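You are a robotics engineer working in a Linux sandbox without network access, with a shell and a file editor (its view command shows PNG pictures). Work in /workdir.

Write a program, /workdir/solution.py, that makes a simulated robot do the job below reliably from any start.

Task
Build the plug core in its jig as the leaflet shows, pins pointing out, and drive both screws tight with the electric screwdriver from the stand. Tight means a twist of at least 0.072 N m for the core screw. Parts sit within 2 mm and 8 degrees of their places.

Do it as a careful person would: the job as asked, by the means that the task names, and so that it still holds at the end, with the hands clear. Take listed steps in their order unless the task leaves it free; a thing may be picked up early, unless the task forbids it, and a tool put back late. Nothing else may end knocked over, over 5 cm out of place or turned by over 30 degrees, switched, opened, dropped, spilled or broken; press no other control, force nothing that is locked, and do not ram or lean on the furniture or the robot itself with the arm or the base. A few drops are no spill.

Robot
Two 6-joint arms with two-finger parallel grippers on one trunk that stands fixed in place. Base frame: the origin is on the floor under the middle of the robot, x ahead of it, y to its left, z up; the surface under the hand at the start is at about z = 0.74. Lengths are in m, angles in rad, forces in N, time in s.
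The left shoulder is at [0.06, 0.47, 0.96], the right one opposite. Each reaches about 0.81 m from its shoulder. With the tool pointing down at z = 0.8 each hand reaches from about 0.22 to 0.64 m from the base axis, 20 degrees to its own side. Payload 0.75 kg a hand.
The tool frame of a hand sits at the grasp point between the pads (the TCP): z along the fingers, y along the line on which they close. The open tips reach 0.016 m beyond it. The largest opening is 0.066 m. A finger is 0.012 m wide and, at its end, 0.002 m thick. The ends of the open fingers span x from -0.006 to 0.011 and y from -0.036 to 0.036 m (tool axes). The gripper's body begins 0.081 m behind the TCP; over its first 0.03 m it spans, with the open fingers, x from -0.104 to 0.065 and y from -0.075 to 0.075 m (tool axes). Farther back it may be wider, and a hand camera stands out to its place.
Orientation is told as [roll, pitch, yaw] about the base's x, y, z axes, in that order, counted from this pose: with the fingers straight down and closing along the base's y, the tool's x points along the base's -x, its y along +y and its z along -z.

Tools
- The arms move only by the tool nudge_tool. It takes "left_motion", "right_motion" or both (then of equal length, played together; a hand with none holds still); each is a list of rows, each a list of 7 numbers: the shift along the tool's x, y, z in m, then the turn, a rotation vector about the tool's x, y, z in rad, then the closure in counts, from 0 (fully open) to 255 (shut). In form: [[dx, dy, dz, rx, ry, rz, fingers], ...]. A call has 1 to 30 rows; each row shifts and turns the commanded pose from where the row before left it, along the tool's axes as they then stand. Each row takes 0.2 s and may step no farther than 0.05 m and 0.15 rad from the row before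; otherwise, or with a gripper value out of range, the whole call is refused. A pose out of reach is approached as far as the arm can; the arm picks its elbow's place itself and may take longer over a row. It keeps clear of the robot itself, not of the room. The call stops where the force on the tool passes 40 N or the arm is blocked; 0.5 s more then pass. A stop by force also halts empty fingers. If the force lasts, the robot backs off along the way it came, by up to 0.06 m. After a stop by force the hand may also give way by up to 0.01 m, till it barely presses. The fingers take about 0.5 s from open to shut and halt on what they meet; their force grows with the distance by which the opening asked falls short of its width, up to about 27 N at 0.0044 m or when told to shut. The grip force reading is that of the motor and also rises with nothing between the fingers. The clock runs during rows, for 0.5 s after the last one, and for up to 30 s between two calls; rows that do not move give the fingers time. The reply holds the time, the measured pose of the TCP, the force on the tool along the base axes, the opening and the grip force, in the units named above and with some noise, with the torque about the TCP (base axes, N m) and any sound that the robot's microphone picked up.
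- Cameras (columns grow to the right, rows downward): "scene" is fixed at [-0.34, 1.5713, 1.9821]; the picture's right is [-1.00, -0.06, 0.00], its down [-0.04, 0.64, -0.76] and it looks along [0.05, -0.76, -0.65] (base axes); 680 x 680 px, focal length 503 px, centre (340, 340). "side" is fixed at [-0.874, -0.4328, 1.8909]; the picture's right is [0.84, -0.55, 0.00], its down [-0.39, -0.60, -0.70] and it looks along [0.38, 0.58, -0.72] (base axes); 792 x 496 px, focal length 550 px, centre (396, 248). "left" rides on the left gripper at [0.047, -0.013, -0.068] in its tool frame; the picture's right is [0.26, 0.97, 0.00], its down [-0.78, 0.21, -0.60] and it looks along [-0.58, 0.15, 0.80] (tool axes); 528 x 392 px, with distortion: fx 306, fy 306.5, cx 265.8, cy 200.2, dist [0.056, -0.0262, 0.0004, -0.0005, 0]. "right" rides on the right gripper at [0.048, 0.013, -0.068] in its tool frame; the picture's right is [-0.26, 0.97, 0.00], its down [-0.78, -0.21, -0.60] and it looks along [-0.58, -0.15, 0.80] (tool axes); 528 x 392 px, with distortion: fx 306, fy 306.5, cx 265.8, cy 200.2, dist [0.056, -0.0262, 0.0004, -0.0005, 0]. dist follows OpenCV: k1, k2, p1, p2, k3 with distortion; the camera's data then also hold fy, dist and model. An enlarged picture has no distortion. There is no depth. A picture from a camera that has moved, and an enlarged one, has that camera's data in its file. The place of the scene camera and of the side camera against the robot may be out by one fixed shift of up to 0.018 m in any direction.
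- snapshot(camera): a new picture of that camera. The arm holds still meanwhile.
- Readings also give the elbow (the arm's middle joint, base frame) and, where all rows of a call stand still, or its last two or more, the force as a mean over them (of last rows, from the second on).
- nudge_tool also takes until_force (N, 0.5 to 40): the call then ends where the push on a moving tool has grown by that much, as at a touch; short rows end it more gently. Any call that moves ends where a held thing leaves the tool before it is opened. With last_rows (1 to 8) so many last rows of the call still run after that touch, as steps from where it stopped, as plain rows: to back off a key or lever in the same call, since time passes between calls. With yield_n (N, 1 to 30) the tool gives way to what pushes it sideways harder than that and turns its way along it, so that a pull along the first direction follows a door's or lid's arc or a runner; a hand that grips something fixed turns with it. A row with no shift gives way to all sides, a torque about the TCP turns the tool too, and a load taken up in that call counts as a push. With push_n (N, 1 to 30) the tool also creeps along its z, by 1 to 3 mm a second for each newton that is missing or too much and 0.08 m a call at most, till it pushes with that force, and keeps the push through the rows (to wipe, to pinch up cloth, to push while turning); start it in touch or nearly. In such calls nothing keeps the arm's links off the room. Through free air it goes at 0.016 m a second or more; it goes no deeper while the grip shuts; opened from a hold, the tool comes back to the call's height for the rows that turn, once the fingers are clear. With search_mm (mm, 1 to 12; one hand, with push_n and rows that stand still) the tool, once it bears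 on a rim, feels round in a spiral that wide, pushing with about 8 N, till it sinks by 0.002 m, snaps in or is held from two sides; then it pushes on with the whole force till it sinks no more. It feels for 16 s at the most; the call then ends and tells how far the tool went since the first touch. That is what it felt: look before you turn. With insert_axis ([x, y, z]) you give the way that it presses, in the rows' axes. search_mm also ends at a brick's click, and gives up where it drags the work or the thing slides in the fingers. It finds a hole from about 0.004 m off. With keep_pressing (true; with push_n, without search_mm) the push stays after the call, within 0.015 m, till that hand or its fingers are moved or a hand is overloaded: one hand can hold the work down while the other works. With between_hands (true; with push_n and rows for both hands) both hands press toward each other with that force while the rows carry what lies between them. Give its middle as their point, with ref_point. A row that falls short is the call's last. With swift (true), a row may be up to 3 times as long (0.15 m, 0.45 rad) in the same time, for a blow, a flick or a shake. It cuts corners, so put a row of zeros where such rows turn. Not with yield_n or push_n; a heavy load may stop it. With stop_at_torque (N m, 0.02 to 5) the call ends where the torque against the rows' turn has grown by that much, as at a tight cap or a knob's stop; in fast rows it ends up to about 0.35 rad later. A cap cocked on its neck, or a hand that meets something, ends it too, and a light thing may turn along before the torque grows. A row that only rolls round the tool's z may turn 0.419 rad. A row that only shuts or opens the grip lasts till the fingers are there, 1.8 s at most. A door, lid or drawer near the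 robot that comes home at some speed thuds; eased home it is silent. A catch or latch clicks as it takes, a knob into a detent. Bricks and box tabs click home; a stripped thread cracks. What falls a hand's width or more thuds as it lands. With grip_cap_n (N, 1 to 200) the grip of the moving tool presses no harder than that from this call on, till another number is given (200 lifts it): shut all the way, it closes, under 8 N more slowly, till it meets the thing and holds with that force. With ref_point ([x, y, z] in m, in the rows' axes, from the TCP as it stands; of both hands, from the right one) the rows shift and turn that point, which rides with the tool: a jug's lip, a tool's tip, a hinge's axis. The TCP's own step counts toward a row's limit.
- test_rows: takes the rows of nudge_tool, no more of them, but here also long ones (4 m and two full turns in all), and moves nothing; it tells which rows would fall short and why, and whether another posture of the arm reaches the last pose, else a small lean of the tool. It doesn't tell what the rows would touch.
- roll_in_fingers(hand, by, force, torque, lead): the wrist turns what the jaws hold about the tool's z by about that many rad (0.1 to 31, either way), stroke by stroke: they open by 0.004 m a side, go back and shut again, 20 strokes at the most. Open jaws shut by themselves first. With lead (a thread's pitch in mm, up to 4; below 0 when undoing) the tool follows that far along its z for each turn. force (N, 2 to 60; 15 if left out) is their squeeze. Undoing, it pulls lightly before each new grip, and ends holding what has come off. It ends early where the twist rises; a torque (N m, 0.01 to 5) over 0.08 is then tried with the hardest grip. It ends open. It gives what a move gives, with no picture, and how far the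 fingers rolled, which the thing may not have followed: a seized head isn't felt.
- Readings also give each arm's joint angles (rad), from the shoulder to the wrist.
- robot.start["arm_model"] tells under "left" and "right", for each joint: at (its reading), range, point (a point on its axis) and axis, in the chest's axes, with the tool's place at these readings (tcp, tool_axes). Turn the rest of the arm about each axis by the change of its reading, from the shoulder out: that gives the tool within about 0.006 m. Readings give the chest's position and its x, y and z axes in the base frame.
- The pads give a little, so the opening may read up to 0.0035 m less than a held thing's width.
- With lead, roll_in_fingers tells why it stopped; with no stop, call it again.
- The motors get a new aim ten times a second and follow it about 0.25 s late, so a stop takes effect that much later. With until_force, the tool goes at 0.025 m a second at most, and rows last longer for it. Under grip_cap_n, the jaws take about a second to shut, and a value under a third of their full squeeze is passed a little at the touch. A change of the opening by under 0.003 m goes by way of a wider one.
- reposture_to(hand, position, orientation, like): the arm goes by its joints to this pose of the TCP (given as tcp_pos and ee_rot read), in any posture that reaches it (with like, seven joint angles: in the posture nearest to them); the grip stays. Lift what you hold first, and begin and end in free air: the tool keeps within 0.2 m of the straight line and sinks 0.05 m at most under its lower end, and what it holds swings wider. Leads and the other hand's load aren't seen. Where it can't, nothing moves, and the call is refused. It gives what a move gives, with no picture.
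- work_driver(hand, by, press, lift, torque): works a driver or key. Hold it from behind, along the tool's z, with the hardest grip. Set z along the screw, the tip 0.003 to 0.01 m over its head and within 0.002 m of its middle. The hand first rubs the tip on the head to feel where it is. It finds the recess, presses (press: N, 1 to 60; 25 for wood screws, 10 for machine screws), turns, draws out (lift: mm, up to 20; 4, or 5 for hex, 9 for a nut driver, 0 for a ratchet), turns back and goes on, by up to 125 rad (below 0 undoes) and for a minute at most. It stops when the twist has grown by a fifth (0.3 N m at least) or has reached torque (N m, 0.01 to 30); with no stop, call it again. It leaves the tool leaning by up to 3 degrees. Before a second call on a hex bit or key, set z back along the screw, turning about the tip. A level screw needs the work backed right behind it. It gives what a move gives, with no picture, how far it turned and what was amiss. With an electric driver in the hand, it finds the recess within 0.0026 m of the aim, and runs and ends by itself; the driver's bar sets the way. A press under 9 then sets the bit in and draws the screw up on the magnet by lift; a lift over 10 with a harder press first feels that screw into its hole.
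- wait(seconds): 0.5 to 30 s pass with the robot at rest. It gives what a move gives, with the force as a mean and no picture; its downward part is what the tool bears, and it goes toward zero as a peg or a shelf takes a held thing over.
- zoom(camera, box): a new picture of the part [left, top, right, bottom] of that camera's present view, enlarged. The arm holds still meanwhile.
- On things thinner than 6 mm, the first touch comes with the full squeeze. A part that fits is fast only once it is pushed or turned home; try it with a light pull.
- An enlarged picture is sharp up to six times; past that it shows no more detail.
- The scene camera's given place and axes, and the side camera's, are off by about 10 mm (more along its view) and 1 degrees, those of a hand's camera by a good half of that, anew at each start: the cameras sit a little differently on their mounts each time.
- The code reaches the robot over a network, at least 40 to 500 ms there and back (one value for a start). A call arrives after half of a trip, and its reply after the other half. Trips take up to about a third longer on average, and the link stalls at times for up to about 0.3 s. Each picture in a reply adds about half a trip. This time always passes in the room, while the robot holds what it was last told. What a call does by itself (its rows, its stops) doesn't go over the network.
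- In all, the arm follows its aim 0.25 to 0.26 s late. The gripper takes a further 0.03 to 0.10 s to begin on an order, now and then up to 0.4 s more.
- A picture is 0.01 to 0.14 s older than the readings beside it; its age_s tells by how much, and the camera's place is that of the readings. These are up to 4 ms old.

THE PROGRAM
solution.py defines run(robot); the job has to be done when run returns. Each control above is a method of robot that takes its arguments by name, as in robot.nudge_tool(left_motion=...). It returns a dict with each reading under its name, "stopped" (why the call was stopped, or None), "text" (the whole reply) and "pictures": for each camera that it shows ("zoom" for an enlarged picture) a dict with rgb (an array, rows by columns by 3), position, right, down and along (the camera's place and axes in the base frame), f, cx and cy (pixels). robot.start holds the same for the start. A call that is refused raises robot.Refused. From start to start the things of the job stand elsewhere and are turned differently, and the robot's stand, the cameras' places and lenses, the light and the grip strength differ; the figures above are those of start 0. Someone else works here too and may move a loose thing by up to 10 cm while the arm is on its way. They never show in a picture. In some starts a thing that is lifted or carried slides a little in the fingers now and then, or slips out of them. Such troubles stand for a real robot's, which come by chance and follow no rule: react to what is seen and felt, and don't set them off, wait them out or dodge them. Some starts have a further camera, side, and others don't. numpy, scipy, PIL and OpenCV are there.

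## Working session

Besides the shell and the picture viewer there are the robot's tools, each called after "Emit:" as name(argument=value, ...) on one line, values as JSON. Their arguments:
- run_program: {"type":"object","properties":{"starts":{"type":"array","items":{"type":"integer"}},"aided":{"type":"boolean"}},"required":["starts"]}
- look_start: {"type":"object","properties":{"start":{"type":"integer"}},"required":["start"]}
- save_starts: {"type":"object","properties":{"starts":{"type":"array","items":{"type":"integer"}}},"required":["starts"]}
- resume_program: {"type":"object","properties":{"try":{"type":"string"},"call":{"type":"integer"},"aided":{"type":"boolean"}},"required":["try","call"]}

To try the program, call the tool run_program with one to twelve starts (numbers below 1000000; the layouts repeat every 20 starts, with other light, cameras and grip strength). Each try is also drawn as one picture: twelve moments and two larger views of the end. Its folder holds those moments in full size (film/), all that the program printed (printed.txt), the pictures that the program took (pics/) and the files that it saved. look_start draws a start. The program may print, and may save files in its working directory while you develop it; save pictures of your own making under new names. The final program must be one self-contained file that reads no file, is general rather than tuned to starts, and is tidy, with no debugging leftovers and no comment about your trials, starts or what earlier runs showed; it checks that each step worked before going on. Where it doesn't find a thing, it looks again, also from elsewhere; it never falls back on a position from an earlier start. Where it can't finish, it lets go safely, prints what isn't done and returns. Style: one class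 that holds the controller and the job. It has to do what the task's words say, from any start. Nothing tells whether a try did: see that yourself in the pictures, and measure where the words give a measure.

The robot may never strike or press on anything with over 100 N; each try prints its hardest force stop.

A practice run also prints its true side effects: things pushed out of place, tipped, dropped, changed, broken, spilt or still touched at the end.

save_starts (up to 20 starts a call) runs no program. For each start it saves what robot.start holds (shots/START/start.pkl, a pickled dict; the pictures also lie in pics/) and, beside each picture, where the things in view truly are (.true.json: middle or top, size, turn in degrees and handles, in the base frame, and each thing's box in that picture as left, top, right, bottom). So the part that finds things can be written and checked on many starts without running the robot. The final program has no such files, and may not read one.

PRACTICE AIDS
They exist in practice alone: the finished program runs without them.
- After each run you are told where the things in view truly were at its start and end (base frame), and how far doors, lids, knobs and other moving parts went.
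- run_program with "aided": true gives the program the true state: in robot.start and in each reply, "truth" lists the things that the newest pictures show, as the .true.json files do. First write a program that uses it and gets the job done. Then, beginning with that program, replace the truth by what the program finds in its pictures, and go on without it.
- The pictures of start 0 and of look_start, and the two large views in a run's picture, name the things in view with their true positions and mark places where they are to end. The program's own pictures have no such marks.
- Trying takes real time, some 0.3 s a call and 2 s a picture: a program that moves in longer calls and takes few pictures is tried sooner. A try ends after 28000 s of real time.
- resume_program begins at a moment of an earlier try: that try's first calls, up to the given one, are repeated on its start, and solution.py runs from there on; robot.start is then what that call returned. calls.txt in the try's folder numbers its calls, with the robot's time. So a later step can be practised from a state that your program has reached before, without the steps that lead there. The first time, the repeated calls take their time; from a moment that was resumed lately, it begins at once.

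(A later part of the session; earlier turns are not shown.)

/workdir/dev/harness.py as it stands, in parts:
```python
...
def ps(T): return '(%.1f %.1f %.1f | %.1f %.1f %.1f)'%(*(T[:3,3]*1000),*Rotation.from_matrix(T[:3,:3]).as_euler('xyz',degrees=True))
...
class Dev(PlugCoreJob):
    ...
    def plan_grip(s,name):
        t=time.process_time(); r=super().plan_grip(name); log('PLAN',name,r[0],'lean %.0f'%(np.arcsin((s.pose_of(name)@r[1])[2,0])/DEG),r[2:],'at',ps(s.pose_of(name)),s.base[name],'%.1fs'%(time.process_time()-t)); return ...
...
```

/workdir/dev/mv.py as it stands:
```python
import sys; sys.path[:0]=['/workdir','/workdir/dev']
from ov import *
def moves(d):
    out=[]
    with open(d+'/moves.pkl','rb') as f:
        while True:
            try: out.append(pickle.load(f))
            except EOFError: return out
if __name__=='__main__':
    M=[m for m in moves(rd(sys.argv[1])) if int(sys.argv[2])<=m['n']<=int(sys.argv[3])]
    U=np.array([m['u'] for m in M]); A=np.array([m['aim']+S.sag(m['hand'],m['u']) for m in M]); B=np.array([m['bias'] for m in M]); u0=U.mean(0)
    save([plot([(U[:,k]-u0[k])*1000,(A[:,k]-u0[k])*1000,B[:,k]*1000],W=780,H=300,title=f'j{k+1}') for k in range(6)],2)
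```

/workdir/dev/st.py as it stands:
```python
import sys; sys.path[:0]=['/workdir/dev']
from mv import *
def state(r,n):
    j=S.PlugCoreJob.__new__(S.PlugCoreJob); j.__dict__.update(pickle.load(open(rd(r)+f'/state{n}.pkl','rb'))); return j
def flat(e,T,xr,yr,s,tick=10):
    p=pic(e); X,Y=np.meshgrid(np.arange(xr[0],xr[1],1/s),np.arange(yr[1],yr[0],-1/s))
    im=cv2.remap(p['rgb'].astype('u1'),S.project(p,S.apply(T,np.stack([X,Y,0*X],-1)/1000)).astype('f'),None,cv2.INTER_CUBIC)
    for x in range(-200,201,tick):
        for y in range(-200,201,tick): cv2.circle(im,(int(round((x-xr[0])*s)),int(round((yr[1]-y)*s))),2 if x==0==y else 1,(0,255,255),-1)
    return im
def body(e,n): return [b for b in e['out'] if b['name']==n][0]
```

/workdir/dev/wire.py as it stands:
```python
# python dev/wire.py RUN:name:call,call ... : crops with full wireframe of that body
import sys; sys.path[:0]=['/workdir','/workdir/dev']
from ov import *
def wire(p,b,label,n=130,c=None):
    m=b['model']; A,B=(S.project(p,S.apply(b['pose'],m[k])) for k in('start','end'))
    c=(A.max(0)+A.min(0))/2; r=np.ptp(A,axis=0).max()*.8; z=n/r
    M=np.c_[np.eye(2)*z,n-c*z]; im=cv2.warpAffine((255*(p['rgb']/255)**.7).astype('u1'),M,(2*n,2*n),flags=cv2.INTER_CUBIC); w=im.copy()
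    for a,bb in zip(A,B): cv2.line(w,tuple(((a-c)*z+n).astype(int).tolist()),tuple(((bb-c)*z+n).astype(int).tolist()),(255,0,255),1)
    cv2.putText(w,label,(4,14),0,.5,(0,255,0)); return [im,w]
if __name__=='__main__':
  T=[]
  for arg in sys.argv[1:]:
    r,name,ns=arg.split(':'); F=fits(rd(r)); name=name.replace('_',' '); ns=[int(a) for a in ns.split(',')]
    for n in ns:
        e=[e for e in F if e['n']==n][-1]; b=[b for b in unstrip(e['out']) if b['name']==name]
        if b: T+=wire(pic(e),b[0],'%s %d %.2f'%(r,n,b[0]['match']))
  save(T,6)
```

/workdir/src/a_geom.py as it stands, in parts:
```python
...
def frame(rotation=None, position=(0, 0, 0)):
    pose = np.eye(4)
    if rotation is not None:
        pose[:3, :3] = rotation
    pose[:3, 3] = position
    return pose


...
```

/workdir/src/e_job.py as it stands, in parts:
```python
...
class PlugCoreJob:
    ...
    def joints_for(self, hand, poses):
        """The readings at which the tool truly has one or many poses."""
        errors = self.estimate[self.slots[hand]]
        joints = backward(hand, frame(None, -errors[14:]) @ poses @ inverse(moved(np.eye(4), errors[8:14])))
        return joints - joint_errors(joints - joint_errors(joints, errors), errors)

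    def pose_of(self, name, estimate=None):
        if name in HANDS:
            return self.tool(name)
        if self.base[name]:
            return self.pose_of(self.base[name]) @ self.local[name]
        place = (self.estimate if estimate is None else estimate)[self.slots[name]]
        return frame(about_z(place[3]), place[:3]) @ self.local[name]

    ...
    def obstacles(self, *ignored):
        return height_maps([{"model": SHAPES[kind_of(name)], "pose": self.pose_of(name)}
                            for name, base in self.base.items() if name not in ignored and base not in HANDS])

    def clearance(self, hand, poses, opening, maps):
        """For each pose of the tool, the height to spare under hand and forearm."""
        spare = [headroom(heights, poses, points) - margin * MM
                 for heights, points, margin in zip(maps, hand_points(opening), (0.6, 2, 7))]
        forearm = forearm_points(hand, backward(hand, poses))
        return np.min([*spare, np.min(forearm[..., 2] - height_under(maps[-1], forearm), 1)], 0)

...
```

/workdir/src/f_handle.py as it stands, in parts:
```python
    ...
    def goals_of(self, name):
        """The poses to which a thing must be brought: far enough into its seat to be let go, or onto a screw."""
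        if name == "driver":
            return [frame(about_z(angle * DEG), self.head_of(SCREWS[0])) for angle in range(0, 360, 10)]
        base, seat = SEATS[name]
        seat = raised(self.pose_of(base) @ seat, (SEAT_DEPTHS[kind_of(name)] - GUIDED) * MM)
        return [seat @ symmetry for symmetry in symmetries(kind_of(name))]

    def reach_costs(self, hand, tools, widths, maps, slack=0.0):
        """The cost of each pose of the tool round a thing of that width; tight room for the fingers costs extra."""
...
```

```bash
cd /workdir && python dev/wire.py 32_31:divider:365,369 32_42:cutout:356,361 32_29:cutout:537,541 32_41:divider:308,311 32_41:second_fork:255,275; ./lg 32_29 505 541 150
```

```text
[506]travel r [ 1.13  1.17  0.69  0.    0.95 -0.06] (-3.1 -0.4 -4.4|-0.5 0.2 0.5)
[507]close r cutout [345.02 152.09 745.56] ['F0.99/655', 'F0.97/665', 'F0.97/660'] 0.8s
[507]IDENT cutout True 6s F621 [0.87 0.92 0.97] [346. 153. 748.] t0; F618 [0.87 0.92 0.97] [346. 153. 748.] t0; TRUE [(341, 152, 748, 0)]
[507]PLAN cutout left lean 12 (np.int64(12), 0) at (345.7 152.7 740.0|0.0 0.0 -139.1) None 0.2s
[512]travel l [-0.73  0.71  1.58 -0.27  0.91 -1.24] (2.4 -2.8 2.1|-0.4 -0.2 0.3)
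[513]study l cutout 0.99/315 (-0.2 -0.6 2.7|0.1 -0.0 -1.4)
[515]approach 2 (0.6 0.2 0.6|0.1 -0.3 0.1)
[516]study l cutout 0.94/420 (-0.0 -0.4 1.5|0.1 -0.1 -0.3)
[520]approach 4 (0.1 -0.6 0.7|-0.1 -0.0 0.1)
[529]lower 8 (-0.1 -0.3 0.1|-0.2 0.3 -0.0) [ 0.6 -0.2 -0.2] 
[531]pinch cutout 12 10.6
[534]approach 3 (0.5 -0.5 0.5|-0.1 -0.2 0.3)
[535]approach 1 (-0.9 0.9 -0.4|0.2 0.2 0.0)
[536]travel l [-0.73  1.06  0.83 -0.17  1.13 -2.21] (0.1 0.2 -3.9|-0.0 0.4 -0.0)
[537]study l jig 0.76/830 (-0.1 -0.4 -0.4|-0.0 -0.0 -0.1) shell 0.84/1630 (-0.3 0.1|-1.2) 1fork 0.99/253 (0.1 0.0|2.0) 2fork 0.96/234 (0.3 -0.0|1.1) d
[537]held True (-0.6 -1.0 39.0|-0.1 10.4 -0.5)
[539]approach 2 (-0.1 -0.2 0.1|0.1 -0.2 -0.2)
[540]study l jig 0.73/755 (0.0 0.4 0.1|-0.1 0.1 0.6) shell 0.80/1815 (0.1 -0.1|0.6) 1fork 0.96/253 (0.1 -0.5|-3.3) 2fork 0.84/237 (-0.2 -0.2|-0.9) div
[540]study l jig 0.77/680 (-0.0 -0.1 0.1|0.1 0.1 -0.0) shell 0.82/1790 (-0.5 -0.3|-1.0) 1fork 0.89/273 (0.2 0.4|1.7) 2fork 0.83/230 (0.2 0.3|1.5) divi
[541]study l jig 0.73/640 (-0.2 0.1|0.1) shell 0.81/1335 (-0.3 -0.0|-1.4) 1fork 0.99/265 (-0.0 -0.0|2.0) 2fork 0.99/243 (0.1 -0.0|1.8) divider 0.92/18
[541]study l jig 0.71/625 (-0.2 0.1 0.1|0.0 0.0 0.1) shell 0.80/1310 (-0.4 -0.0|-1.4) 1fork 0.99/262 (-0.0 -0.1|2.2) 2fork 0.97/195 (0.0 0.0|2.1) divi
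[541]held False (0.6 -0.6 18.3|4.8 6.0 0.4)
[541]PUT DOWN cutout
```

View /workdir/v/m.png

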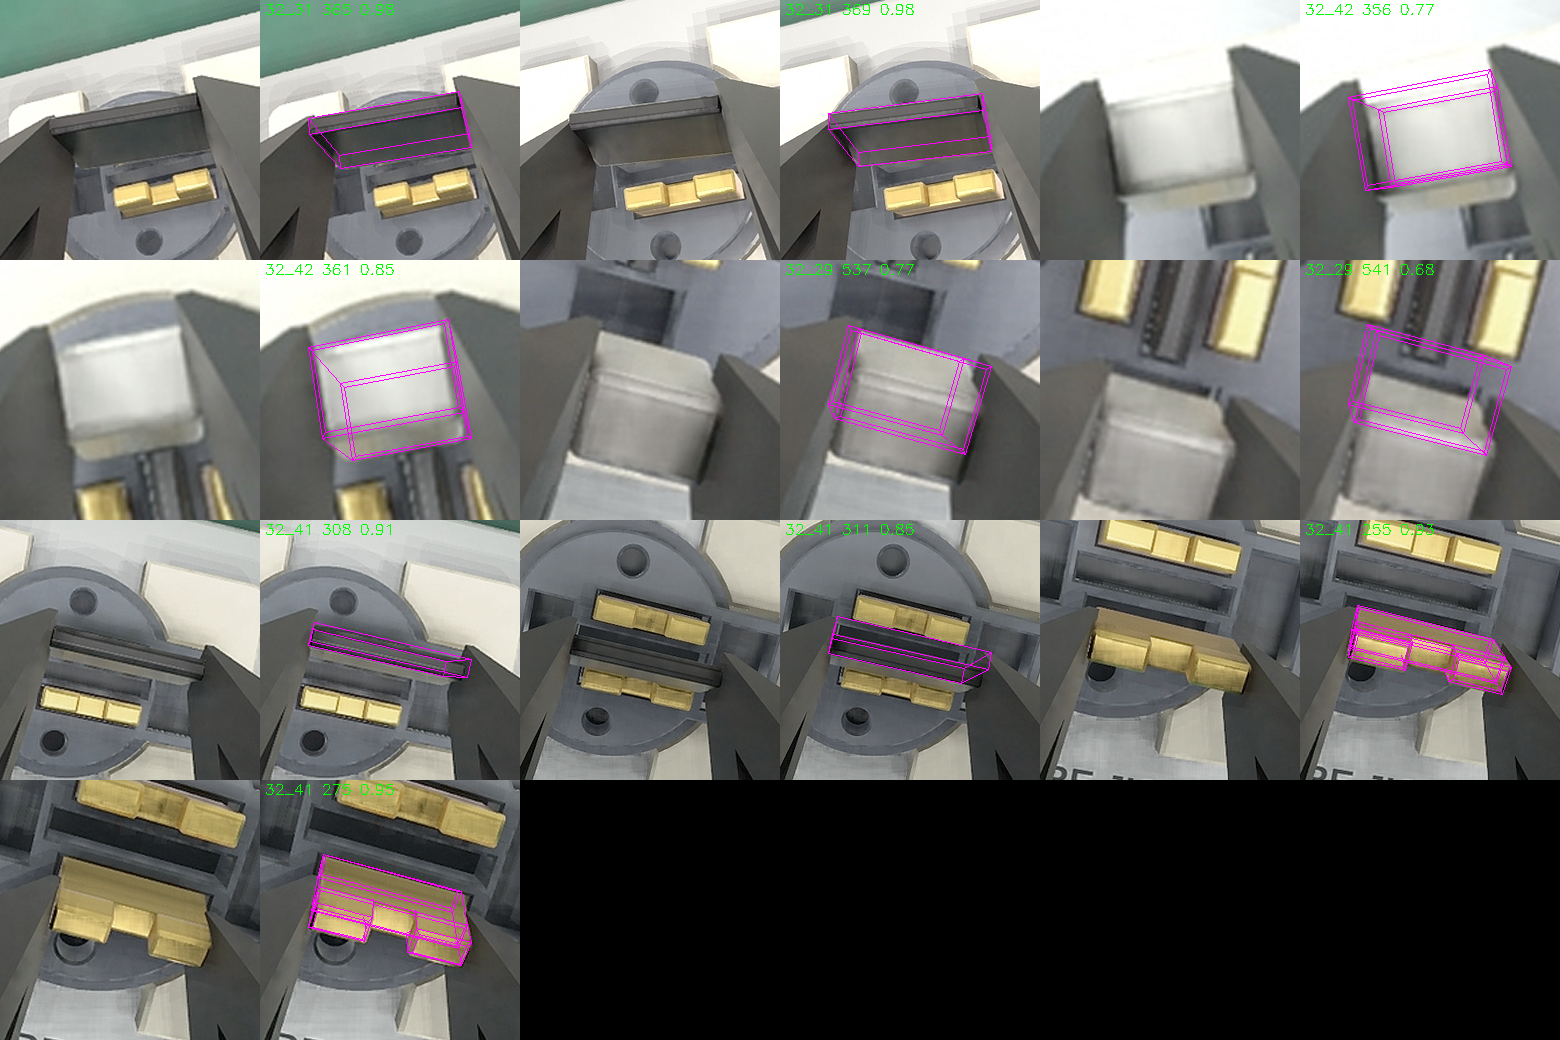

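```bash
cd /workdir && for s in 27 41 29 30 32 36; do grep -A14 "\] PUT DOWN" runs/032_start$s/log.txt | grep -E "held|study" | tail -3 | cut -c1-120 | tr '\n' ' '; echo; done
```

```text
[375]   study r divider 0.45/327 (2.8 0.1 -0.0 | -0.0 -1.7 -1.9) [375]   study r divider 0.63/365 (0.3 0.5 0.1 | 0.1 -37.7 4.0) [375]   held False (62.0 -101.0 19.3 | -57.3 32.0 -54.0) 
[536]   study l carrier 0.82/845 (-0.0 0.1 0.0 | -0.0 -0.9 -0.6) [536]   held True (-30.9 -159.4 18.6 | 0.5 1.1 1.1) 
[544]   study l cutout 0.78/370 (-3.0 -0.3 -0.0 | -0.0 -1.2 -1.3) [544]   held True (55.0 -115.6 23.4 | 0.0 0.9 2.5) 
[264]   study r divider 0.93/452 (0.5 0.1 0.0 | 0.0 -0.6 0.5) [264]   held True (99.8 -168.7 20.9 | -0.8 -0.6 -1.1) 
[271]   study r divider 0.73/405 (-1.4 -0.3 0.1 | 0.1 -5.7 -0.6) [272]   study r divider 0.95/222 (-1.5 -0.1 0.0 | -0.0 -4.6 0.1) [272]   held True (-41.8 -166.4 21.9 | -4.6 -0.9 30.5) 
[338]   study r cutout 0.94/240 (-0.8 0.6 -0.0 | 0.2 -3.3 -0.9) [338]   held True (133.5 -6.5 21.2 | -1.9 3.5 -89.2) 
```

```bash
cd /workdir && python dev/wire.py 32_27:divider:375 32_41:carrier:536 32_29:cutout:544 32_30:divider:264 32_32:divider:271,272 32_36:cutout:338
```

```text
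(no output)
```

View /workdir/v/m.png

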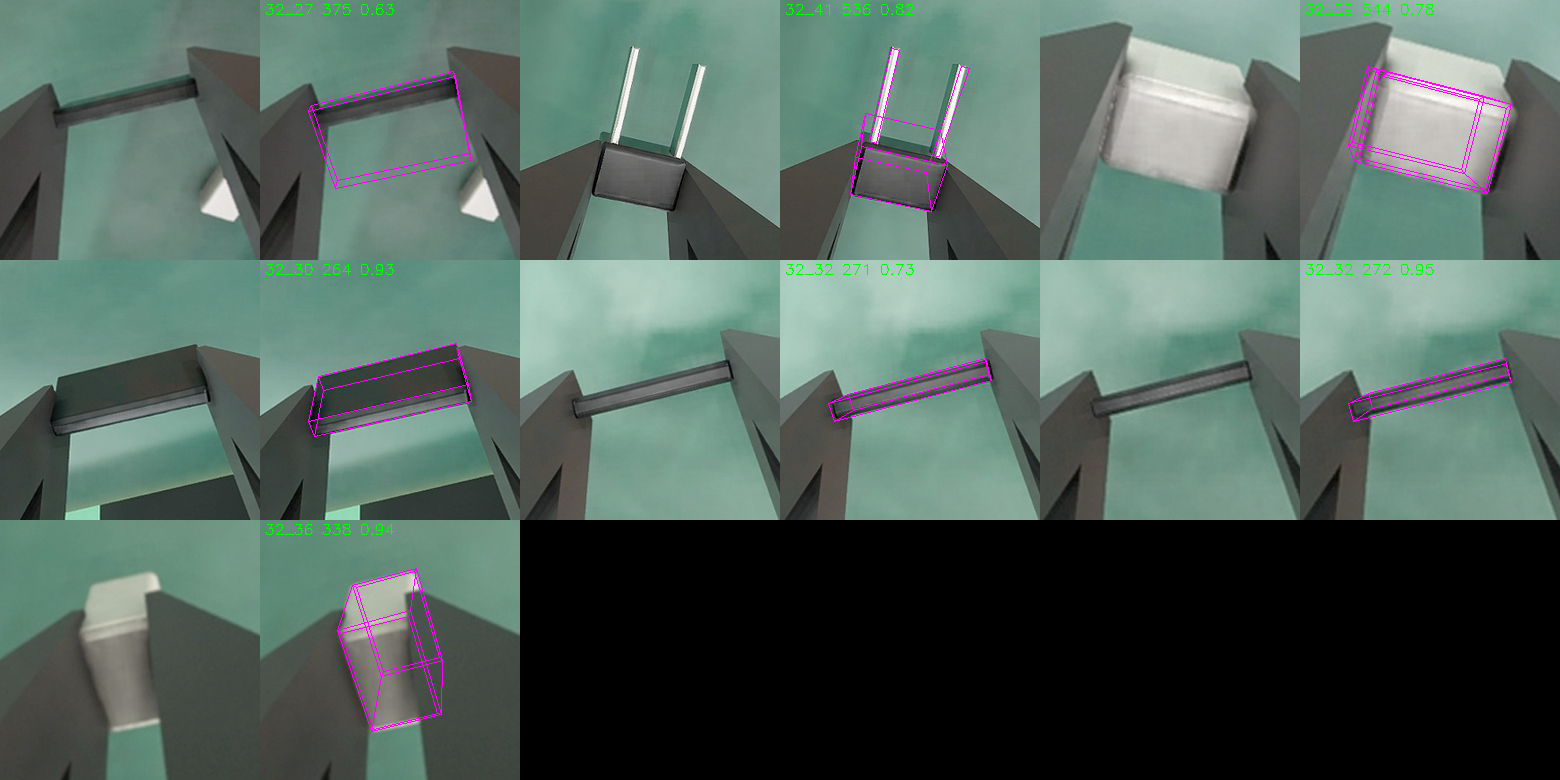

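```bash
cd /workdir && ./lg 32_42 625 705 400 | sed -E 's/study (.) (jig [0-9.]+\/[0-9]+ \([^)]*\)).*(driver [0-9.]+\/[0-9]+ \([^)]*\)).*/study \1 \2 \3/' | cut -c1-210; grep -E "MISHAP|FELT" runs/032_start42/log.txt | cut -c1-80
```

```text
[625]study r jig 0.74/682 (-0.4 -0.4 1.2|-0.1 -0.2 -0.5) cover 0.99/530 (0.2 -0.3|-1.1) carrier 0.96/115 (0.0 0.3|-0.6) 1screw 0.99/130 (0.6 -0.1 -5.0|0.0 0.0 0.0) 2screw 1.00/120 (0.4 -0.1 -0.0|0.0 -0.3 -0.0)
[625]held True (1.0 -0.8 0.4|0.0 0.1 0.6)
[630]approach 3 (0.0 1.1 1.4|0.3 0.1 0.1)
[631]approach 1 (0.8 0.6 0.7|-0.0 -0.2 0.4)
[634]travel r [0.81 0.9  1.12 0.03 0.68 0.02] (-0.5 -1.4 -3.4|-0.3 0.3 -0.3)
[635]study r jig 0.94/1142 (0.4 -0.0 -0.4|0.1 0.1 0.0) shell 0.83/406 (-0.2 0.8|-1.4) cover 0.83/785 (0.5 -0.8|1.2) carrier 0.93/325 (0.7 1.8|2.6) 1screw 1.00/70 (0.1 0.0 -5.4|0.0 0.0 -0.0) 2screw 0.93/125 (0.1
[635]SITS 2screw True
[635]STEP drive 1screw
[635]PLAN driver right lean 70 (np.int64(42), 0) at (590.1 -231.4 746.0|0.0 0.0 -90.1) stand 0.7s
[638]travel r [-0.05  1.03  1.03  1.29  1.42  1.09] (-1.8 6.1 -4.6|0.1 0.9 0.6)
[639]study r stand 0.91/705 (0.7 -1.7 -3.5|0.0 -0.1 0.0) driver 0.96/728 (-0.4 -0.4|-1.0)
[643]approach 4 (-0.2 -0.5 1.4|-0.3 -0.0 0.0)
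[644]study r stand 0.98/325 (0.3 0.6 -1.4|-0.0 -0.3 0.0) driver 1.00/952 (0.1 -0.4|-0.2)
[646]approach 2 (-0.1 0.3 -0.1|-0.2 0.1 0.5)
[647]pinch driver 42 41.4
[657]approach 10 (-0.8 1.1 -2.2|0.2 0.3 0.0)
[658]travel r [0.48 1.01 0.92 1.43 1.01 1.34] (1.9 -4.1 -11.5|-0.7 0.6 -0.6)
[659]study r jig 0.73/627 (0.0 -1.0 -1.1|-0.0 -0.1 0.3) driver 0.72/710 (-0.6 0.4 0.2|-1.5 -4.9 4.4)
[659]held True 
[663]approach 4 (-0.6 0.4 0.4|-0.0 0.0 0.1)
[664]study r jig 0.75/717 (0.1 -0.1 -0.7|-0.0 -0.1 0.2) driver 0.77/725 (-0.4 -0.1 0.2|-0.9 0.5 -0.4)
[664]held True 
[669]approach 5 (-0.2 -0.5 -0.4|-0.1 0.0 -0.1)
[670]stir  [-2.  -0.8  6.1] -2.5
[671]study r jig 0.69/742 (0.1 -0.1 -0.4|-0.1 -0.1 0.3) driver 0.74/732 (0.0 0.1 0.1|-0.2 -0.0 0.4)
[671]held True 
[672]S check [-0.51  0.8   0.95] [-2.0, -0.8, 3.6] [([0.537, -0.011, 0.769], 1, -165.0), ([0.504, -0.01, 0.774], 0, -33.0), ([0.535, -0.01, 0.929], 2, -85.0), ([0.536, -0.003, 0.776], None, -255.7)]
[675]FELT 16.21 -15.740000000000002 [  8.6  -14.15 -23.43]
[677]study r jig 0.82/705 (-0.4 -0.1 0.2|-0.1 -0.1 0.1) driver 0.80/777 (0.1 0.0 0.1|-0.1 -0.3 -0.7)
[677]held True 
[678]S check [ 11.21 -10.46 -23.4 ] [-1.7, -3.2, -1.6] [([0.536, -0.01, 0.772], 0, 175.0), ([0.503, -0.01, 0.774], 0, -24.0), ([0.544, -0.017, 0.905], 2, -86.0), ([0.547, -0.013, 0.752], None, -3475.9)]
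[678]MISHAP the bit is not in the head of the 1screw
[681]approach 3 (-0.9 2.0 0.6|0.0 -0.2 0.2)
[682]approach 1 (1.7 -1.2 -0.5|0.0 0.1 -0.1)
[684]travel r [0.5  0.98 1.07 1.64 0.93 1.17] (1.5 -2.8 -2.9|-0.3 -0.2 -0.5)
[685]study r jig 0.85/667 (0.0 -0.3 -0.8|-0.0 -0.1 0.2) driver 0.83/727 (-0.3 -0.0 0.1|-0.3 0.1 -0.0)
[685]held True 
[689]approach 4 (-0.8 0.5 -0.2|0.0 0.1 0.3)
[690]study r jig 0.78/760 (-0.2 -0.2 -0.4|-0.1 -0.1 0.1) driver 0.77/747 (0.3 0.0 -0.0|0.0 -0.4 0.1)
[690]held True 
[694]approach 4 (-0.3 0.3 0.2|0.2 0.0 0.1)
[695]stir  [-1.2  0.   5. ] -2.5
[696]study r jig 0.80/767 (-0.1 0.5 -0.9|0.0 -0.1 0.1) driver 0.78/770 (0.0 0.0 -0.0|-0.1 -0.0 0.1)
[696]held True 
[697]S check [ 0.49  0.18 -1.12] [-1.2, 0.0, 2.5] [([0.536, -0.01, 0.772], 0, 174.0), ([0.503, -0.01, 0.774], 0, -25.0), ([0.535, -0.01, 0.929], 3, -95.0), ([0.537, -0.003, 0.776], None, -3476.0)]
[700]FELT 7.58 -19.0 [  8.81 -18.12 -24.04]
[701]FELT 11.39 -24.0 [  9.02 -17.51 -24.09]
[702]FELT 16.15 -29.0 [  8.91 -17.94 -24.11]
[704]study r jig 0.75/790 (-0.1 -0.3 0.1|-0.2 -0.1 -0.1) driver 0.83/757 (-0.0 0.1 0.0|-0.0 0.9 -0.2)
[704]held True 
[705]S check [ 10.39  -7.6  -24.63] [0.1, -3.2, -0.6] [([0.536, -0.01, 0.772], 0, 176.0), ([0.503, -0.01, 0.774], 0, -25.0), ([0.543, -0.018, 0.905], 3, -96.0), ([0.548, -0.011, 0.752], None, -8646.7)]
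[705]MISHAP the bit is not in the head of the 1screw
[675] FELT 16.21 -15.740000000000002 [  8.6  -14.15 -23.43]
[678] MISHAP the bit is not in the head of the first screw
[700] FELT 7.58 -19.0 [  8.81 -18.12 -24.04]
[701] FELT 11.39 -24.0 [  9.02 -17.51 -24.09]
[702] FELT 16.15 -29.0 [  8.91 -17.94 -24.11]
[705] MISHAP the bit is not in the head of the first screw
[727] FELT 8.120000000000001 -19.0 [  8.37 -17.11 -24.21]
[728] FELT 11.28 -24.0 [  8.02 -17.69 -24.37]
[729] FELT 15.28 -29.0 [  7.99 -17.95 -24.44]
[732] MISHAP the bit is not in the head of the first screw
[751] MISHAP the bit is not in the head of the first screw
[770] FELT 8.5 -19.0 [  6.4  -18.75 -25.92]
[771] FELT 12.91 -24.0 [  6.36 -18.97 -25.92]
[772] FELT 16.369999999999997 -29.0 [  6.32 -18.89 -26.11]
[775] MISHAP the bit is not in the head of the first screw
[795] MISHAP the bit is not in the head of the first screw
[817] MISHAP the bit is not in the head of the first screw
[841] MISHAP the bit is not in the head of the first screw
[865] FELT 18.28 -15.060000000000002 [ 2.61  1.47 -3.37]
[885] FELT 18.77 -14.0 [ 2.01  2.72 -4.33]
```

```bash
cd /workdir && ./lg 32_42 455 560 600 | sed -E 's/study (.) .*(cover [0-9.]+\/[0-9]+ \([^)]*\)).*(1screw [0-9.]+\/[0-9]+ \([^)]*\)).*/study \1 \2 \3/' | cut -c1-170 | grep -v -E "approach|holder"; grep -h -E "\] TRUTH" runs/032_start42/log.txt | tail -11 | head -4 | grep -o -E "^\[[0-9]+\]|\('e (screw|cover|shell)[^)]*\)" | tr '\n' ' '; python dev/ov.py 32_42 659 671
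```

```text
[456]lower 5 (0.8 -1.0 2.1|-0.0 -0.2 -0.2) [ 0.6 -0.4  0.6] 
[458]pinch cover 50 49.1
[463]travel l [-0.81  1.14  0.74  0.05  0.77 -0.19] (0.4 -0.3 -2.8|-0.0 -0.1 -0.2)
[464]study l jig 0.93/520 (-0.5 1.5 -0.5|0.1 -0.1 -0.1) shell 0.92/595 (0.2 0.2|-0.1) cover 0.85/696 (-0.3 -0.1 -0.0|-0.0 -0.5 0.2) 1fork 0.81/26 (-0.2 0.0|-0.1) 2fork 0.
[464]held True (1.9 0.8 38.6|0.4 -0.5 -0.4)
[467]study l jig 0.95/860 (0.3 0.1 -0.0|-0.2 0.1 -0.2) shell 0.70/713 (0.3 -0.0|-0.2) cover 0.80/899 (0.0 0.0 -0.0|0.1 0.1 -0.0)
[467]held True (-0.2 -0.1 13.3|0.8 -1.1 -0.2)
[467]FEEL cover [1. 1.]
[475]lower 4 (1.0 -1.8 0.7|-0.4 -0.4 -0.1) [-2.7  1.8  1.5] (-3.5 -3.2 4.4|0.6 -0.6 0.1)
[475]lower 0 (2.3 -2.7 -0.6|-0.4 -0.4 -0.1) [-2.7  1.8  1.5] (-3.5 -3.2 4.4|0.6 -0.6 0.1)
[479]lower 4 (0.2 0.3 -0.4|0.2 0.1 0.0) [ 0.8 -1.1 -0.9] (0.2 0.2 2.9|1.1 -1.2 -0.0)
[485]lower 6 (-0.3 0.5 -2.0|0.4 0.4 -0.0) [-0.9 -0.1  4.3] (0.8 0.5 1.0|1.4 -1.4 0.0)
[486]stir (0.4 -0.5 0.5|0.0 -0.3 0.3) [-3.4  3.4  1. ] 0.0
[489]lower 3 (-0.6 0.3 -2.4|0.3 0.3 0.0) [-1.6  2.1  3.4] (0.7 0.1 0.4|0.3 -0.3 -0.0)
[490]study l jig 0.96/812 (0.7 -0.1 -0.1|-0.2 -0.2 0.1) shell 0.83/118 (0.7 0.3|2.3) cover 0.75/841 (-0.1 -0.2 0.0|0.1 -0.1 0.0) carrier 1.00/20 (0.0 0.2|1.1)
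[490]held True (0.1 -0.6 -0.0|0.2 -0.5 -2.7)
[498]study l jig 0.95/917 (0.3 -0.3 -0.3|-0.0 -0.0 -0.2) shell 0.86/252 (0.7 0.3|-0.9) cover 0.85/981 (0.0 -0.0 -0.3|0.6 -0.3 1.0) carrier 0.96/130 (0.4 0.6|4.7)
[498]SITS cover True
[498]STEP fit 1screw
[502]travel r [0.48 0.77 1.58 0.76 1.05 1.03] (2.7 2.3 1.4|0.1 -0.5 -0.2)
[516]lower 4 (1.3 0.5 0.7|-0.1 0.3 0.3) [-0.1 -0.7  0.8] 
[518]pinch 1screw 8.6 8.0
[523]travel r [0.69 1.05 0.94 0.4  0.58 2.57] (1.3 1.0 0.1|0.2 0.1 -0.2)
[524]study r cover 1.00/235 (-0.5 0.2|1.1) 1screw 0.95/105 (-0.1 0.1 -0.0|0.0 1.5 -0.0)
[524]held True (0.6 -2.7 35.0|0.7 1.0 -1.1)
[527]study r cover 0.98/285 (-0.0 -0.0|-0.3) 1screw 0.97/150 (-0.0 0.1 -0.0|0.0 0.7 -0.1)
[527]held True (-2.4 -1.8 21.7|-5.1 5.5 1.5)
[527]FEEL 1screw [1. 1.]
[531]lower 0 (1.8 0.1 -0.3|0.3 -0.1 -0.1) [ 2.8  1.8 -1.3] (-0.5 -2.5 14.0|-5.1 4.7 0.0)
[534]lower 3 (0.1 -0.5 -0.3|-0.2 0.3 0.2) [-1.3  0.4  1.3] (-1.4 -1.0 12.1|-4.7 5.2 -0.2)
[537]lower 3 (-0.8 0.0 -0.4|-0.1 0.4 0.2) [-0.4  1.4 -0.2] (-1.1 -0.4 10.3|-4.6 5.1 -0.2)
[541]lower 4 (0.2 0.1 1.6|-0.2 0.4 0.3) [-2.7  0.3  0.8] (-1.0 -0.5 5.4|-4.6 5.2 -0.3)
[542]stir (-0.1 -0.1 2.2|0.1 0.0 -0.2) [ 3.9  3.4 -0.2] 0.0
[547]lower 5 (-1.1 -1.2 -2.2|-0.4 0.7 0.1) [-1.5  0.4  4.9] (-1.3 0.9 1.2|0.7 0.4 -0.1)
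[548]study r cover 0.97/365 (-0.1 -0.1|-1.0) 1screw 1.00/105 (0.1 0.1 -0.0|0.0 0.7 -0.0)
[548]held True (-1.8 -0.3 0.7|0.8 0.8 0.5)
[557]travel r [0.77 0.98 0.97 0.03 0.76 0.03] (2.1 0.1 -0.9|0.2 -0.1 -0.1)
[558]study r cover 0.87/991 (-0.2 0.1|-1.5) 1screw 0.85/130 (-0.1 -0.1 -0.3|1.2 -0.4 0.1)
[558]SITS 1screw True
[558]STEP fit 2screw
[560]travel r [ 0.98  0.63  1.77 -0.68  0.83 -1.19] (0.1 -2.0 -3.4|-0.3 0.2 -0.0)
[498] ('e shell', 520, -15, 758, -90.0, 0) ('e cover', 520, -15, 768, -90.0, 0) ('e screw', 362, -167, 755, -86.0, 0) ('e screw', 364, -199, 755, -86.0, 0) [558] ('e shell', 520, -15, 758, -90.0, 0) ('e cover', 520, -15, 768, -91.0, 0) ('e screw', 536, -10, 774, -150.0, 0) ('e screw', 364, -200, 755, -86.0, 0) [635] ('e shell', 520, -15, 758, -90.0, 0) ('e cover', 520, -14, 768, -90.0, 0) ('e screw', 536, -10, 769, -163.0, 0) ('e screw', 504, -10, 774, -33.0, 0) [678] ('e shell', 520, -15, 758, -89.0, 0) ('e cover', 519, -14, 768, -87.0, 0) ('e screw', 536, -10, 772, 175.0, 0) ('e screw', 503, -10, 774, -24.0, 0) 
```

View /workdir/v/m.png

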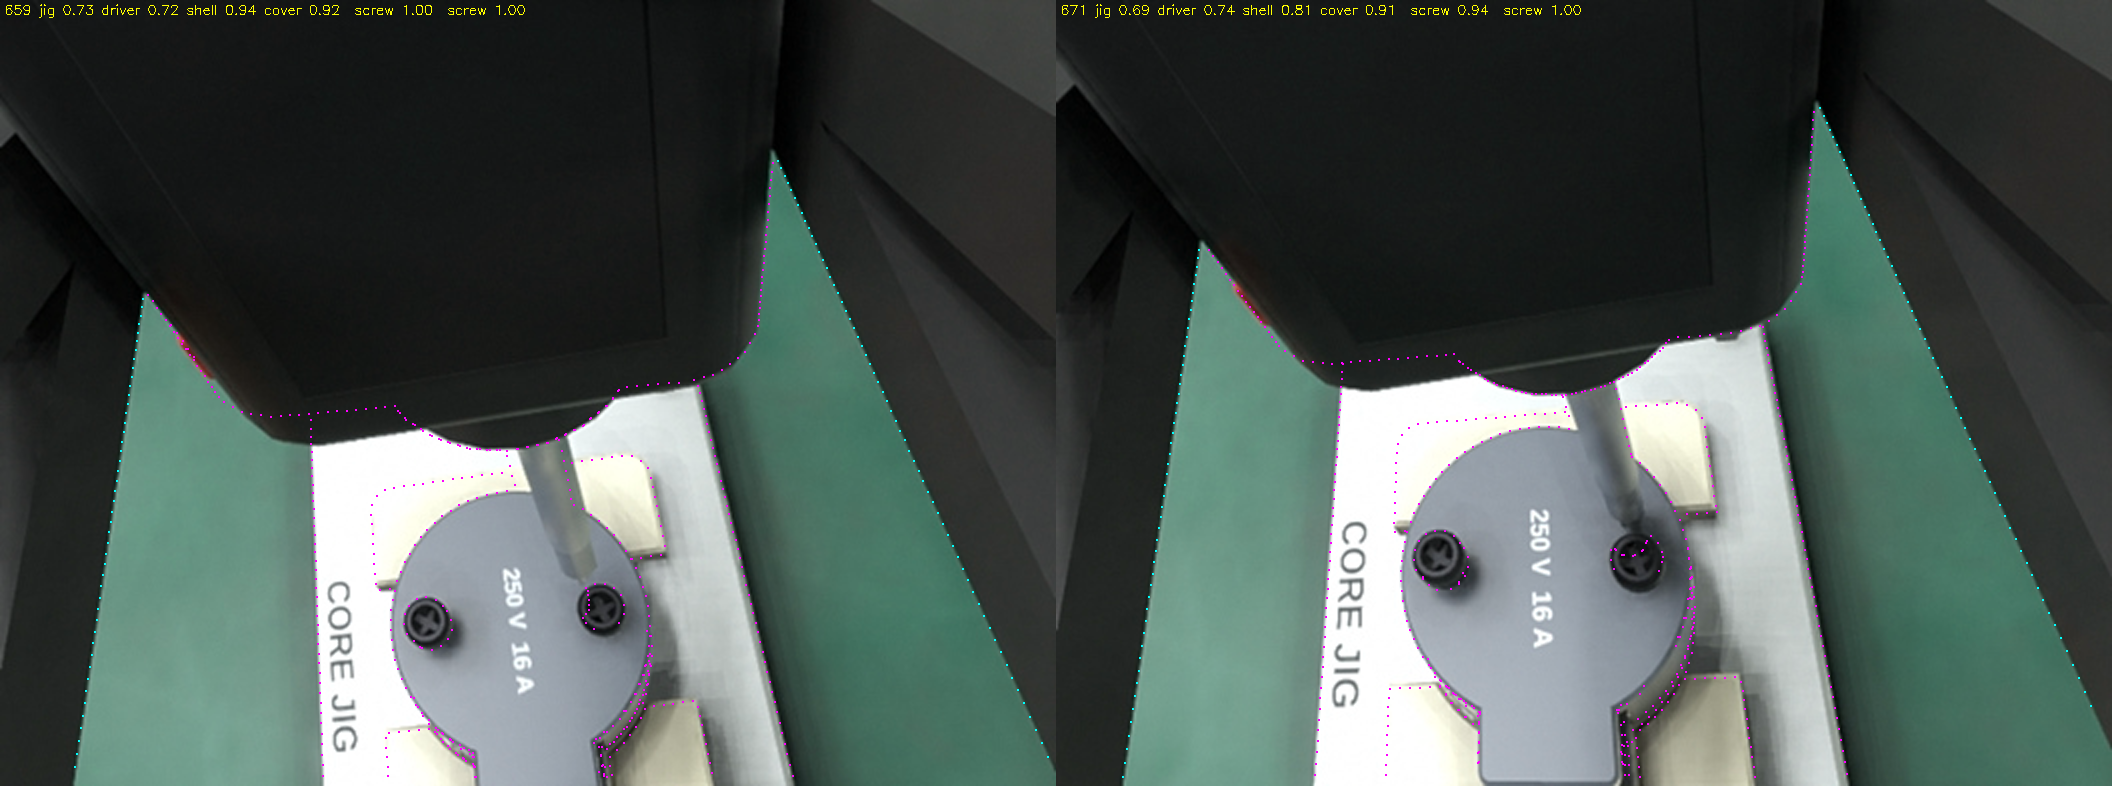

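```bash
cd /workdir && grep -h SOUND runs/032_*/log.txt | cut -c1-140 | sed -E 's/^\[[0-9]+\]//' | sort | uniq -c | sort -rn | head -5; echo; grep -E "IDENT|MISHAP|PLAN cutout" runs/032_start29/log.txt | cut -c1-190; echo; grep -E "IDENT|MISHAP|PLAN first s|SITS first s" runs/032_start44/log.txt | cut -c1-215; grep -h IDENT runs/032_start{27,28,30,31,32,36,41,42,46}/log.txt | cut -c1-170
```

```text
[111]  IDENT cutout True 1s TRUE [(341, 152, 748, 0)]
[403] MISHAP no hand can get at the cutout
[457]  IDENT cutout False 12s L0 [0. 0. 0.] [480.  66. 750.] t89; L0 [0. 0. 0.] [482.  67. 749.] t88; TRUE [(341, 152, 748, 0)]
[469]  IDENT cutout True 10s L50 [0.51 0.71 0.91] [437.  96. 751.] t97; L46 [0.89 0.86 0.47] [437.  92. 751.] t90; TRUE [(341, 152, 748, 0)]
[469] MISHAP no hand can get at the cutout
[495]  IDENT cutout False 1s TRUE [(341, 152, 748, 0)]
[507]  IDENT cutout True 6s F621 [0.87 0.92 0.97] [346. 153. 748.] t0; F618 [0.87 0.92 0.97] [346. 153. 748.] t0; TRUE [(341, 152, 748, 0)]
[507] PLAN cutout left lean 12 (np.int64(12), 0) at (345.7 152.7 740.0 | 0.0 0.0 -139.1) None 0.2s

[56]  IDENT cutout False 1s TRUE []
[77]  IDENT cutout True 5s F745 [0.98 0.95 0.98] [ 272. -176.  748.] t0; F741 [0.99 0.93 0.99] [ 272. -176.  748.] t0; TRUE [(273, -175, 748, 0)]
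[100] MISHAP stopped in row 1 (right hand): the held thing left the tool; the commanded pose is now the measured one
[497] PLAN first screw right lean -1 (np.float64(8.6), 0) at (364.2 -265.4 744.1 | -0.6 0.2 -80.6) holder 0.4s
[503] MISHAP there is no room for that grip on the first screw
[508] PLAN first screw right lean -16 (np.float64(8.6), 0) at (364.6 -264.8 744.2 | 2.8 20.2 -80.4) holder 0.4s
[531] MISHAP stopped in row 1 (right hand): the held thing left the tool; the commanded pose is now the measured one
[539] PLAN first screw right lean 7 (np.float64(8.6), 0) at (364.9 -266.0 743.6 | 13.1 -4.6 -81.5) holder 0.4s
[543] MISHAP there is no room for that grip on the first screw
[548] PLAN first screw right lean 4 (np.float64(8.6), 0) at (364.1 -266.0 743.3 | -10.2 -1.6 -81.1) holder 0.4s
[559] MISHAP the first screw is not where it was
[567] PLAN first screw right lean 13 (np.float64(8.6), 0) at (364.8 -266.1 744.1 | -2.2 0.6 -80.8) holder 0.4s
[574] MISHAP the first screw is not where it was
[581] PLAN first screw right lean 1 (np.float64(8.6), 0) at (364.8 -266.0 744.1 | 1.2 -0.1 -80.8) holder 0.4s
[597] MISHAP the fingers missed the first screw
[602] PLAN first screw right lean -13 (np.float64(8.6), 0) at (363.8 -266.0 744.0 | -4.2 -49.4 -79.3) holder 0.4s
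[607] MISHAP the first screw is not where it was
[630]  IDENT first screw True 5s F333 [0.84 0.88 0.79] [ 312. -270.  744.] t84; F331 [0.85 0.89 0.78] [ 312. -271.  744.] t84; TRUE [(312, -271, 743, 82)]
[630] PLAN first screw right lean -42 (np.float64(8.6), 0) at (320.9 -275.9 742.5 | 83.6 0.0 -120.9) None 0.4s
[693]  SITS first screw True
[69]  IDENT cutout True 5s F703 [0.87 0.94 0.96] [240.  15. 748.] t0; F677 [0.88 0.93 0.9 ] [240.  15. 748.] t0; TRUE [(228, 16, 748, 0)]
[56]  IDENT cutout True 6s F853 [0.99 0.97 0.99] [ 367. -297.  748.] t0; F848 [0.99 0.97 0.98] [ 367. -297.  748.] t0; TRUE [(366, -299, 748, 0)]
[72]  IDENT cutout True 6s F673 [0.7  0.94 0.97] [271. 144. 748.] t0; F669 [0.7  0.96 0.98] [271. 144. 748.] t0; TRUE [(277, 138, 748, 0)]
[66]  IDENT cutout True 6s F752 [0.98 0.96 0.85] [ 238. -147.  748.] t0; F749 [0.98 0.96 0.84] [ 238. -147.  748.] t0; TRUE [(235, -149, 748, 0)]
[341]  IDENT divider True 10s F400 [0.89 0.69 0.97] [423. -72. 742.] t90; F398 [0.89 0.68 0.97] [423. -72. 742.] t90; TRUE [(422, -76, 742, 90)]
[80]  IDENT cutout True 6s F669 [0.9  0.95 0.97] [ 388. -181.  748.] t0; F659 [0.89 0.95 0.97] [ 388. -181.  748.] t0; TRUE [(383, -185, 748, 0)]
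[79]  IDENT cutout True 7s F585 [0.93 0.84 0.98] [413. -78. 748.] t0; F585 [0.91 0.84 0.99] [413. -78. 748.] t0; TRUE [(416, -78, 748, 0)]
[106]  IDENT cutout True 6s F626 [0.66 0.93 0.98] [571. 266. 748.] t0; F613 [0.67 0.91 0.99] [572. 266. 748.] t0; TRUE [(576, 270, 748, 0)]
[66]  IDENT cutout True 6s F751 [0.88 0.97 0.95] [ 469. -264.  748.] t0; F748 [0.88 0.97 0.96] [ 469. -264.  748.] t0; TRUE [(468, -263, 748, 0)]
[59]  IDENT cutout True 6s F786 [0.99 0.97 0.86] [ 408. -184.  748.] t0; F785 [0.98 0.97 0.86] [ 408. -184.  748.] t0; TRUE [(409, -186, 748, 0)]
```

```bash
cd /workdir && ./lg 32_44 497 607 600 | grep -E "study|pinch" | sed -E 's/study (.) .*(1screw [0-9.]+\/[0-9]+ \([^)]*\)).*/\2/' | cut -c1-70 | tr '\n' ' '; grep -h -E "\] TRUTH" runs/032_start44/log.txt | grep -o -E "^\[[0-9]+\]|\('e (screw)[^)]*\)" | tr '\n' ' ' | tail -c 900
```

```text
[497]study r jig 0.91/1285 (-0.1 0.0 -0.2|0.3 -0.0 -0.0) carrier 0.95/ [500]1screw 0.93/104 (-0.2 -0.1 0.0|1.4 19.3 0.0) [503]1screw 0.87/180 (-0.5 0.3 0.0|2.7 20.2 0.0) [511]1screw 0.93/115 (-0.1 0.2 -0.0|2.3 18.6 -0.0) [514]1screw 0.97/165 (-0.4 0.4 0.0|3.0 19.7 -0.0) [525]pinch 1screw 8.6 8.1 [539]study r holder 1.00/1804 (0.2 -0.5 -0.2|-0.1 -0.2 -0.1) [539]1screw 0.77/95 (0.1 -0.1 -0.0|13.0 -4.7 0.0) [543]1screw 0.80/135 (-0.2 0.2 -0.0|-10.2 -1.7 0.0) [553]1screw 0.48/135 (-0.1 -0.1 -0.0|-0.6 -15.7 -0.0) [554]1screw 0.75/80 (-0.2 0.1 0.0|-4.9 -17.8 -0.0) [558]1screw 0.63/195 (-0.1 0.2 -0.0|-2.8 -28.6 -0.0) [559]1screw 0.64/120 (-0.3 0.0 -0.0|-4.2 -28.3 -0.0) [567]study r holder 1.00/1625 (0.1 -0.3 0.0|-0.1 -0.4 -0.1) [567]1screw 0.89/105 (-0.1 0.2 0.0|-2.2 0.6 0.0) [570]1screw 0.78/120 (0.1 0.1 -0.0|0.7 1.9 -0.0) [573]1screw 0.65/190 (0.4 0.1 -0.0|7.4 -0.3 0.0) [574]1screw 0.67/100 (0.2 0.1 -0.0|2.3 3.1 0.0)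 [581]study r holder 1.00/1675 (0.2 -0.1 0.4|-0.0 -0.4 -0.0) [581]1screw 0.86/105 (-0.2 0.1 -0.0|1.2 -0.1 0.0) [584]1screw 0.94/144 (-0.5 0.3 0.2|-1.5 -39.7 -0.0) [588]1screw 0.90/202 (-0.5 -0.5 0.1|-3.4 -49.4 -0.0) [597]pinch 1screw 8.6 14.9 [606]1screw 0.21/120 (-0.1 -0.3 -0.0|-0.5 -0.8 0.0) [607]1screw 0.24/85 (-0.1 -0.1 -0.0|-3.5 -8.7 -0.0) [100] [171] [225] [277] [340] [391] [441] [497] [503] ('e screw', 365, -270, 754, -82.0, 24) ('e screw', 369, -299, 755, -82.0, 0) [531] ('e screw', 364, -260, 753, 6.0, 78) ('e screw', 369, -299, 755, -82.0, 0) [543] ('e screw', 364, -260, 753, 6.0, 78) ('e screw', 369, -299, 755, -82.0, 0) [559] ('e screw', 364, -260, 753, 6.0, 78) ('e screw', 369, -299, 755, -82.0, 0) [574] ('e screw', 364, -260, 753, 6.0, 78) ('e screw', 369, -299, 755, -82.0, 0) [597] ('e screw', 312, -271, 743, 51.0, 82) ('e screw', 369, -299, 755, -82.0, 0) [607] ('e screw', 312, -271, 743, 51.0, 82) ('e screw', 369, -299, 755, -82.0, 0) [693] ('e screw', 437, -60, 774, -45.0, 0) [743] ('e screw', 437, -60, 774, -45.0, 0) ('e screw', 404, -60, 774, -64.0, 0) 
```

```bash
cd /workdir && cat > /tmp/a.py <<'EOF'
import sys; sys.path[:0]=['/workdir','/workdir/dev']
from st import *
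j=state('32_28',56); k=state('32_28',100)
hand,grip,w,sk=j.plan_grip('shell'); print(hand,S.ps(grip))
for q in (j,k):
    T=np.array(q.goals_of('shell'))@grip; maps=q.obstacles('shell')
    print(S.ps(q.pose_of('jig')),q.joints_for(hand,T),q.joints_for(hand,S.frame(None,S.UP*S.HOVER)@T),q.clearance(hand,T,51,maps),q.reach_costs(hand,T,np.array([50]),maps),q.reach_costs(hand,T,np.array([48.6]),maps,.003))
EOF
python /tmp/a.py
```

```text
left (2.0 2.4 21.1 | -180.0 6.0 -130.0)
(421.4 42.7 740.0 | 0.0 0.0 -89.9) [[-0.85  1.08  0.93 -0.04  1.06 -0.21]] [[-0.85  1.02  0.91 -0.04  1.13 -0.21]] [0.] [0.] [0.]
(422.9 41.6 740.0 | 0.0 0.0 -90.1) [[-0.85  1.09  0.91 -0.04  1.07 -0.21]] [[-0.85  1.03  0.9  -0.04  1.14 -0.21]] [-0.13] [inf] [inf]
```

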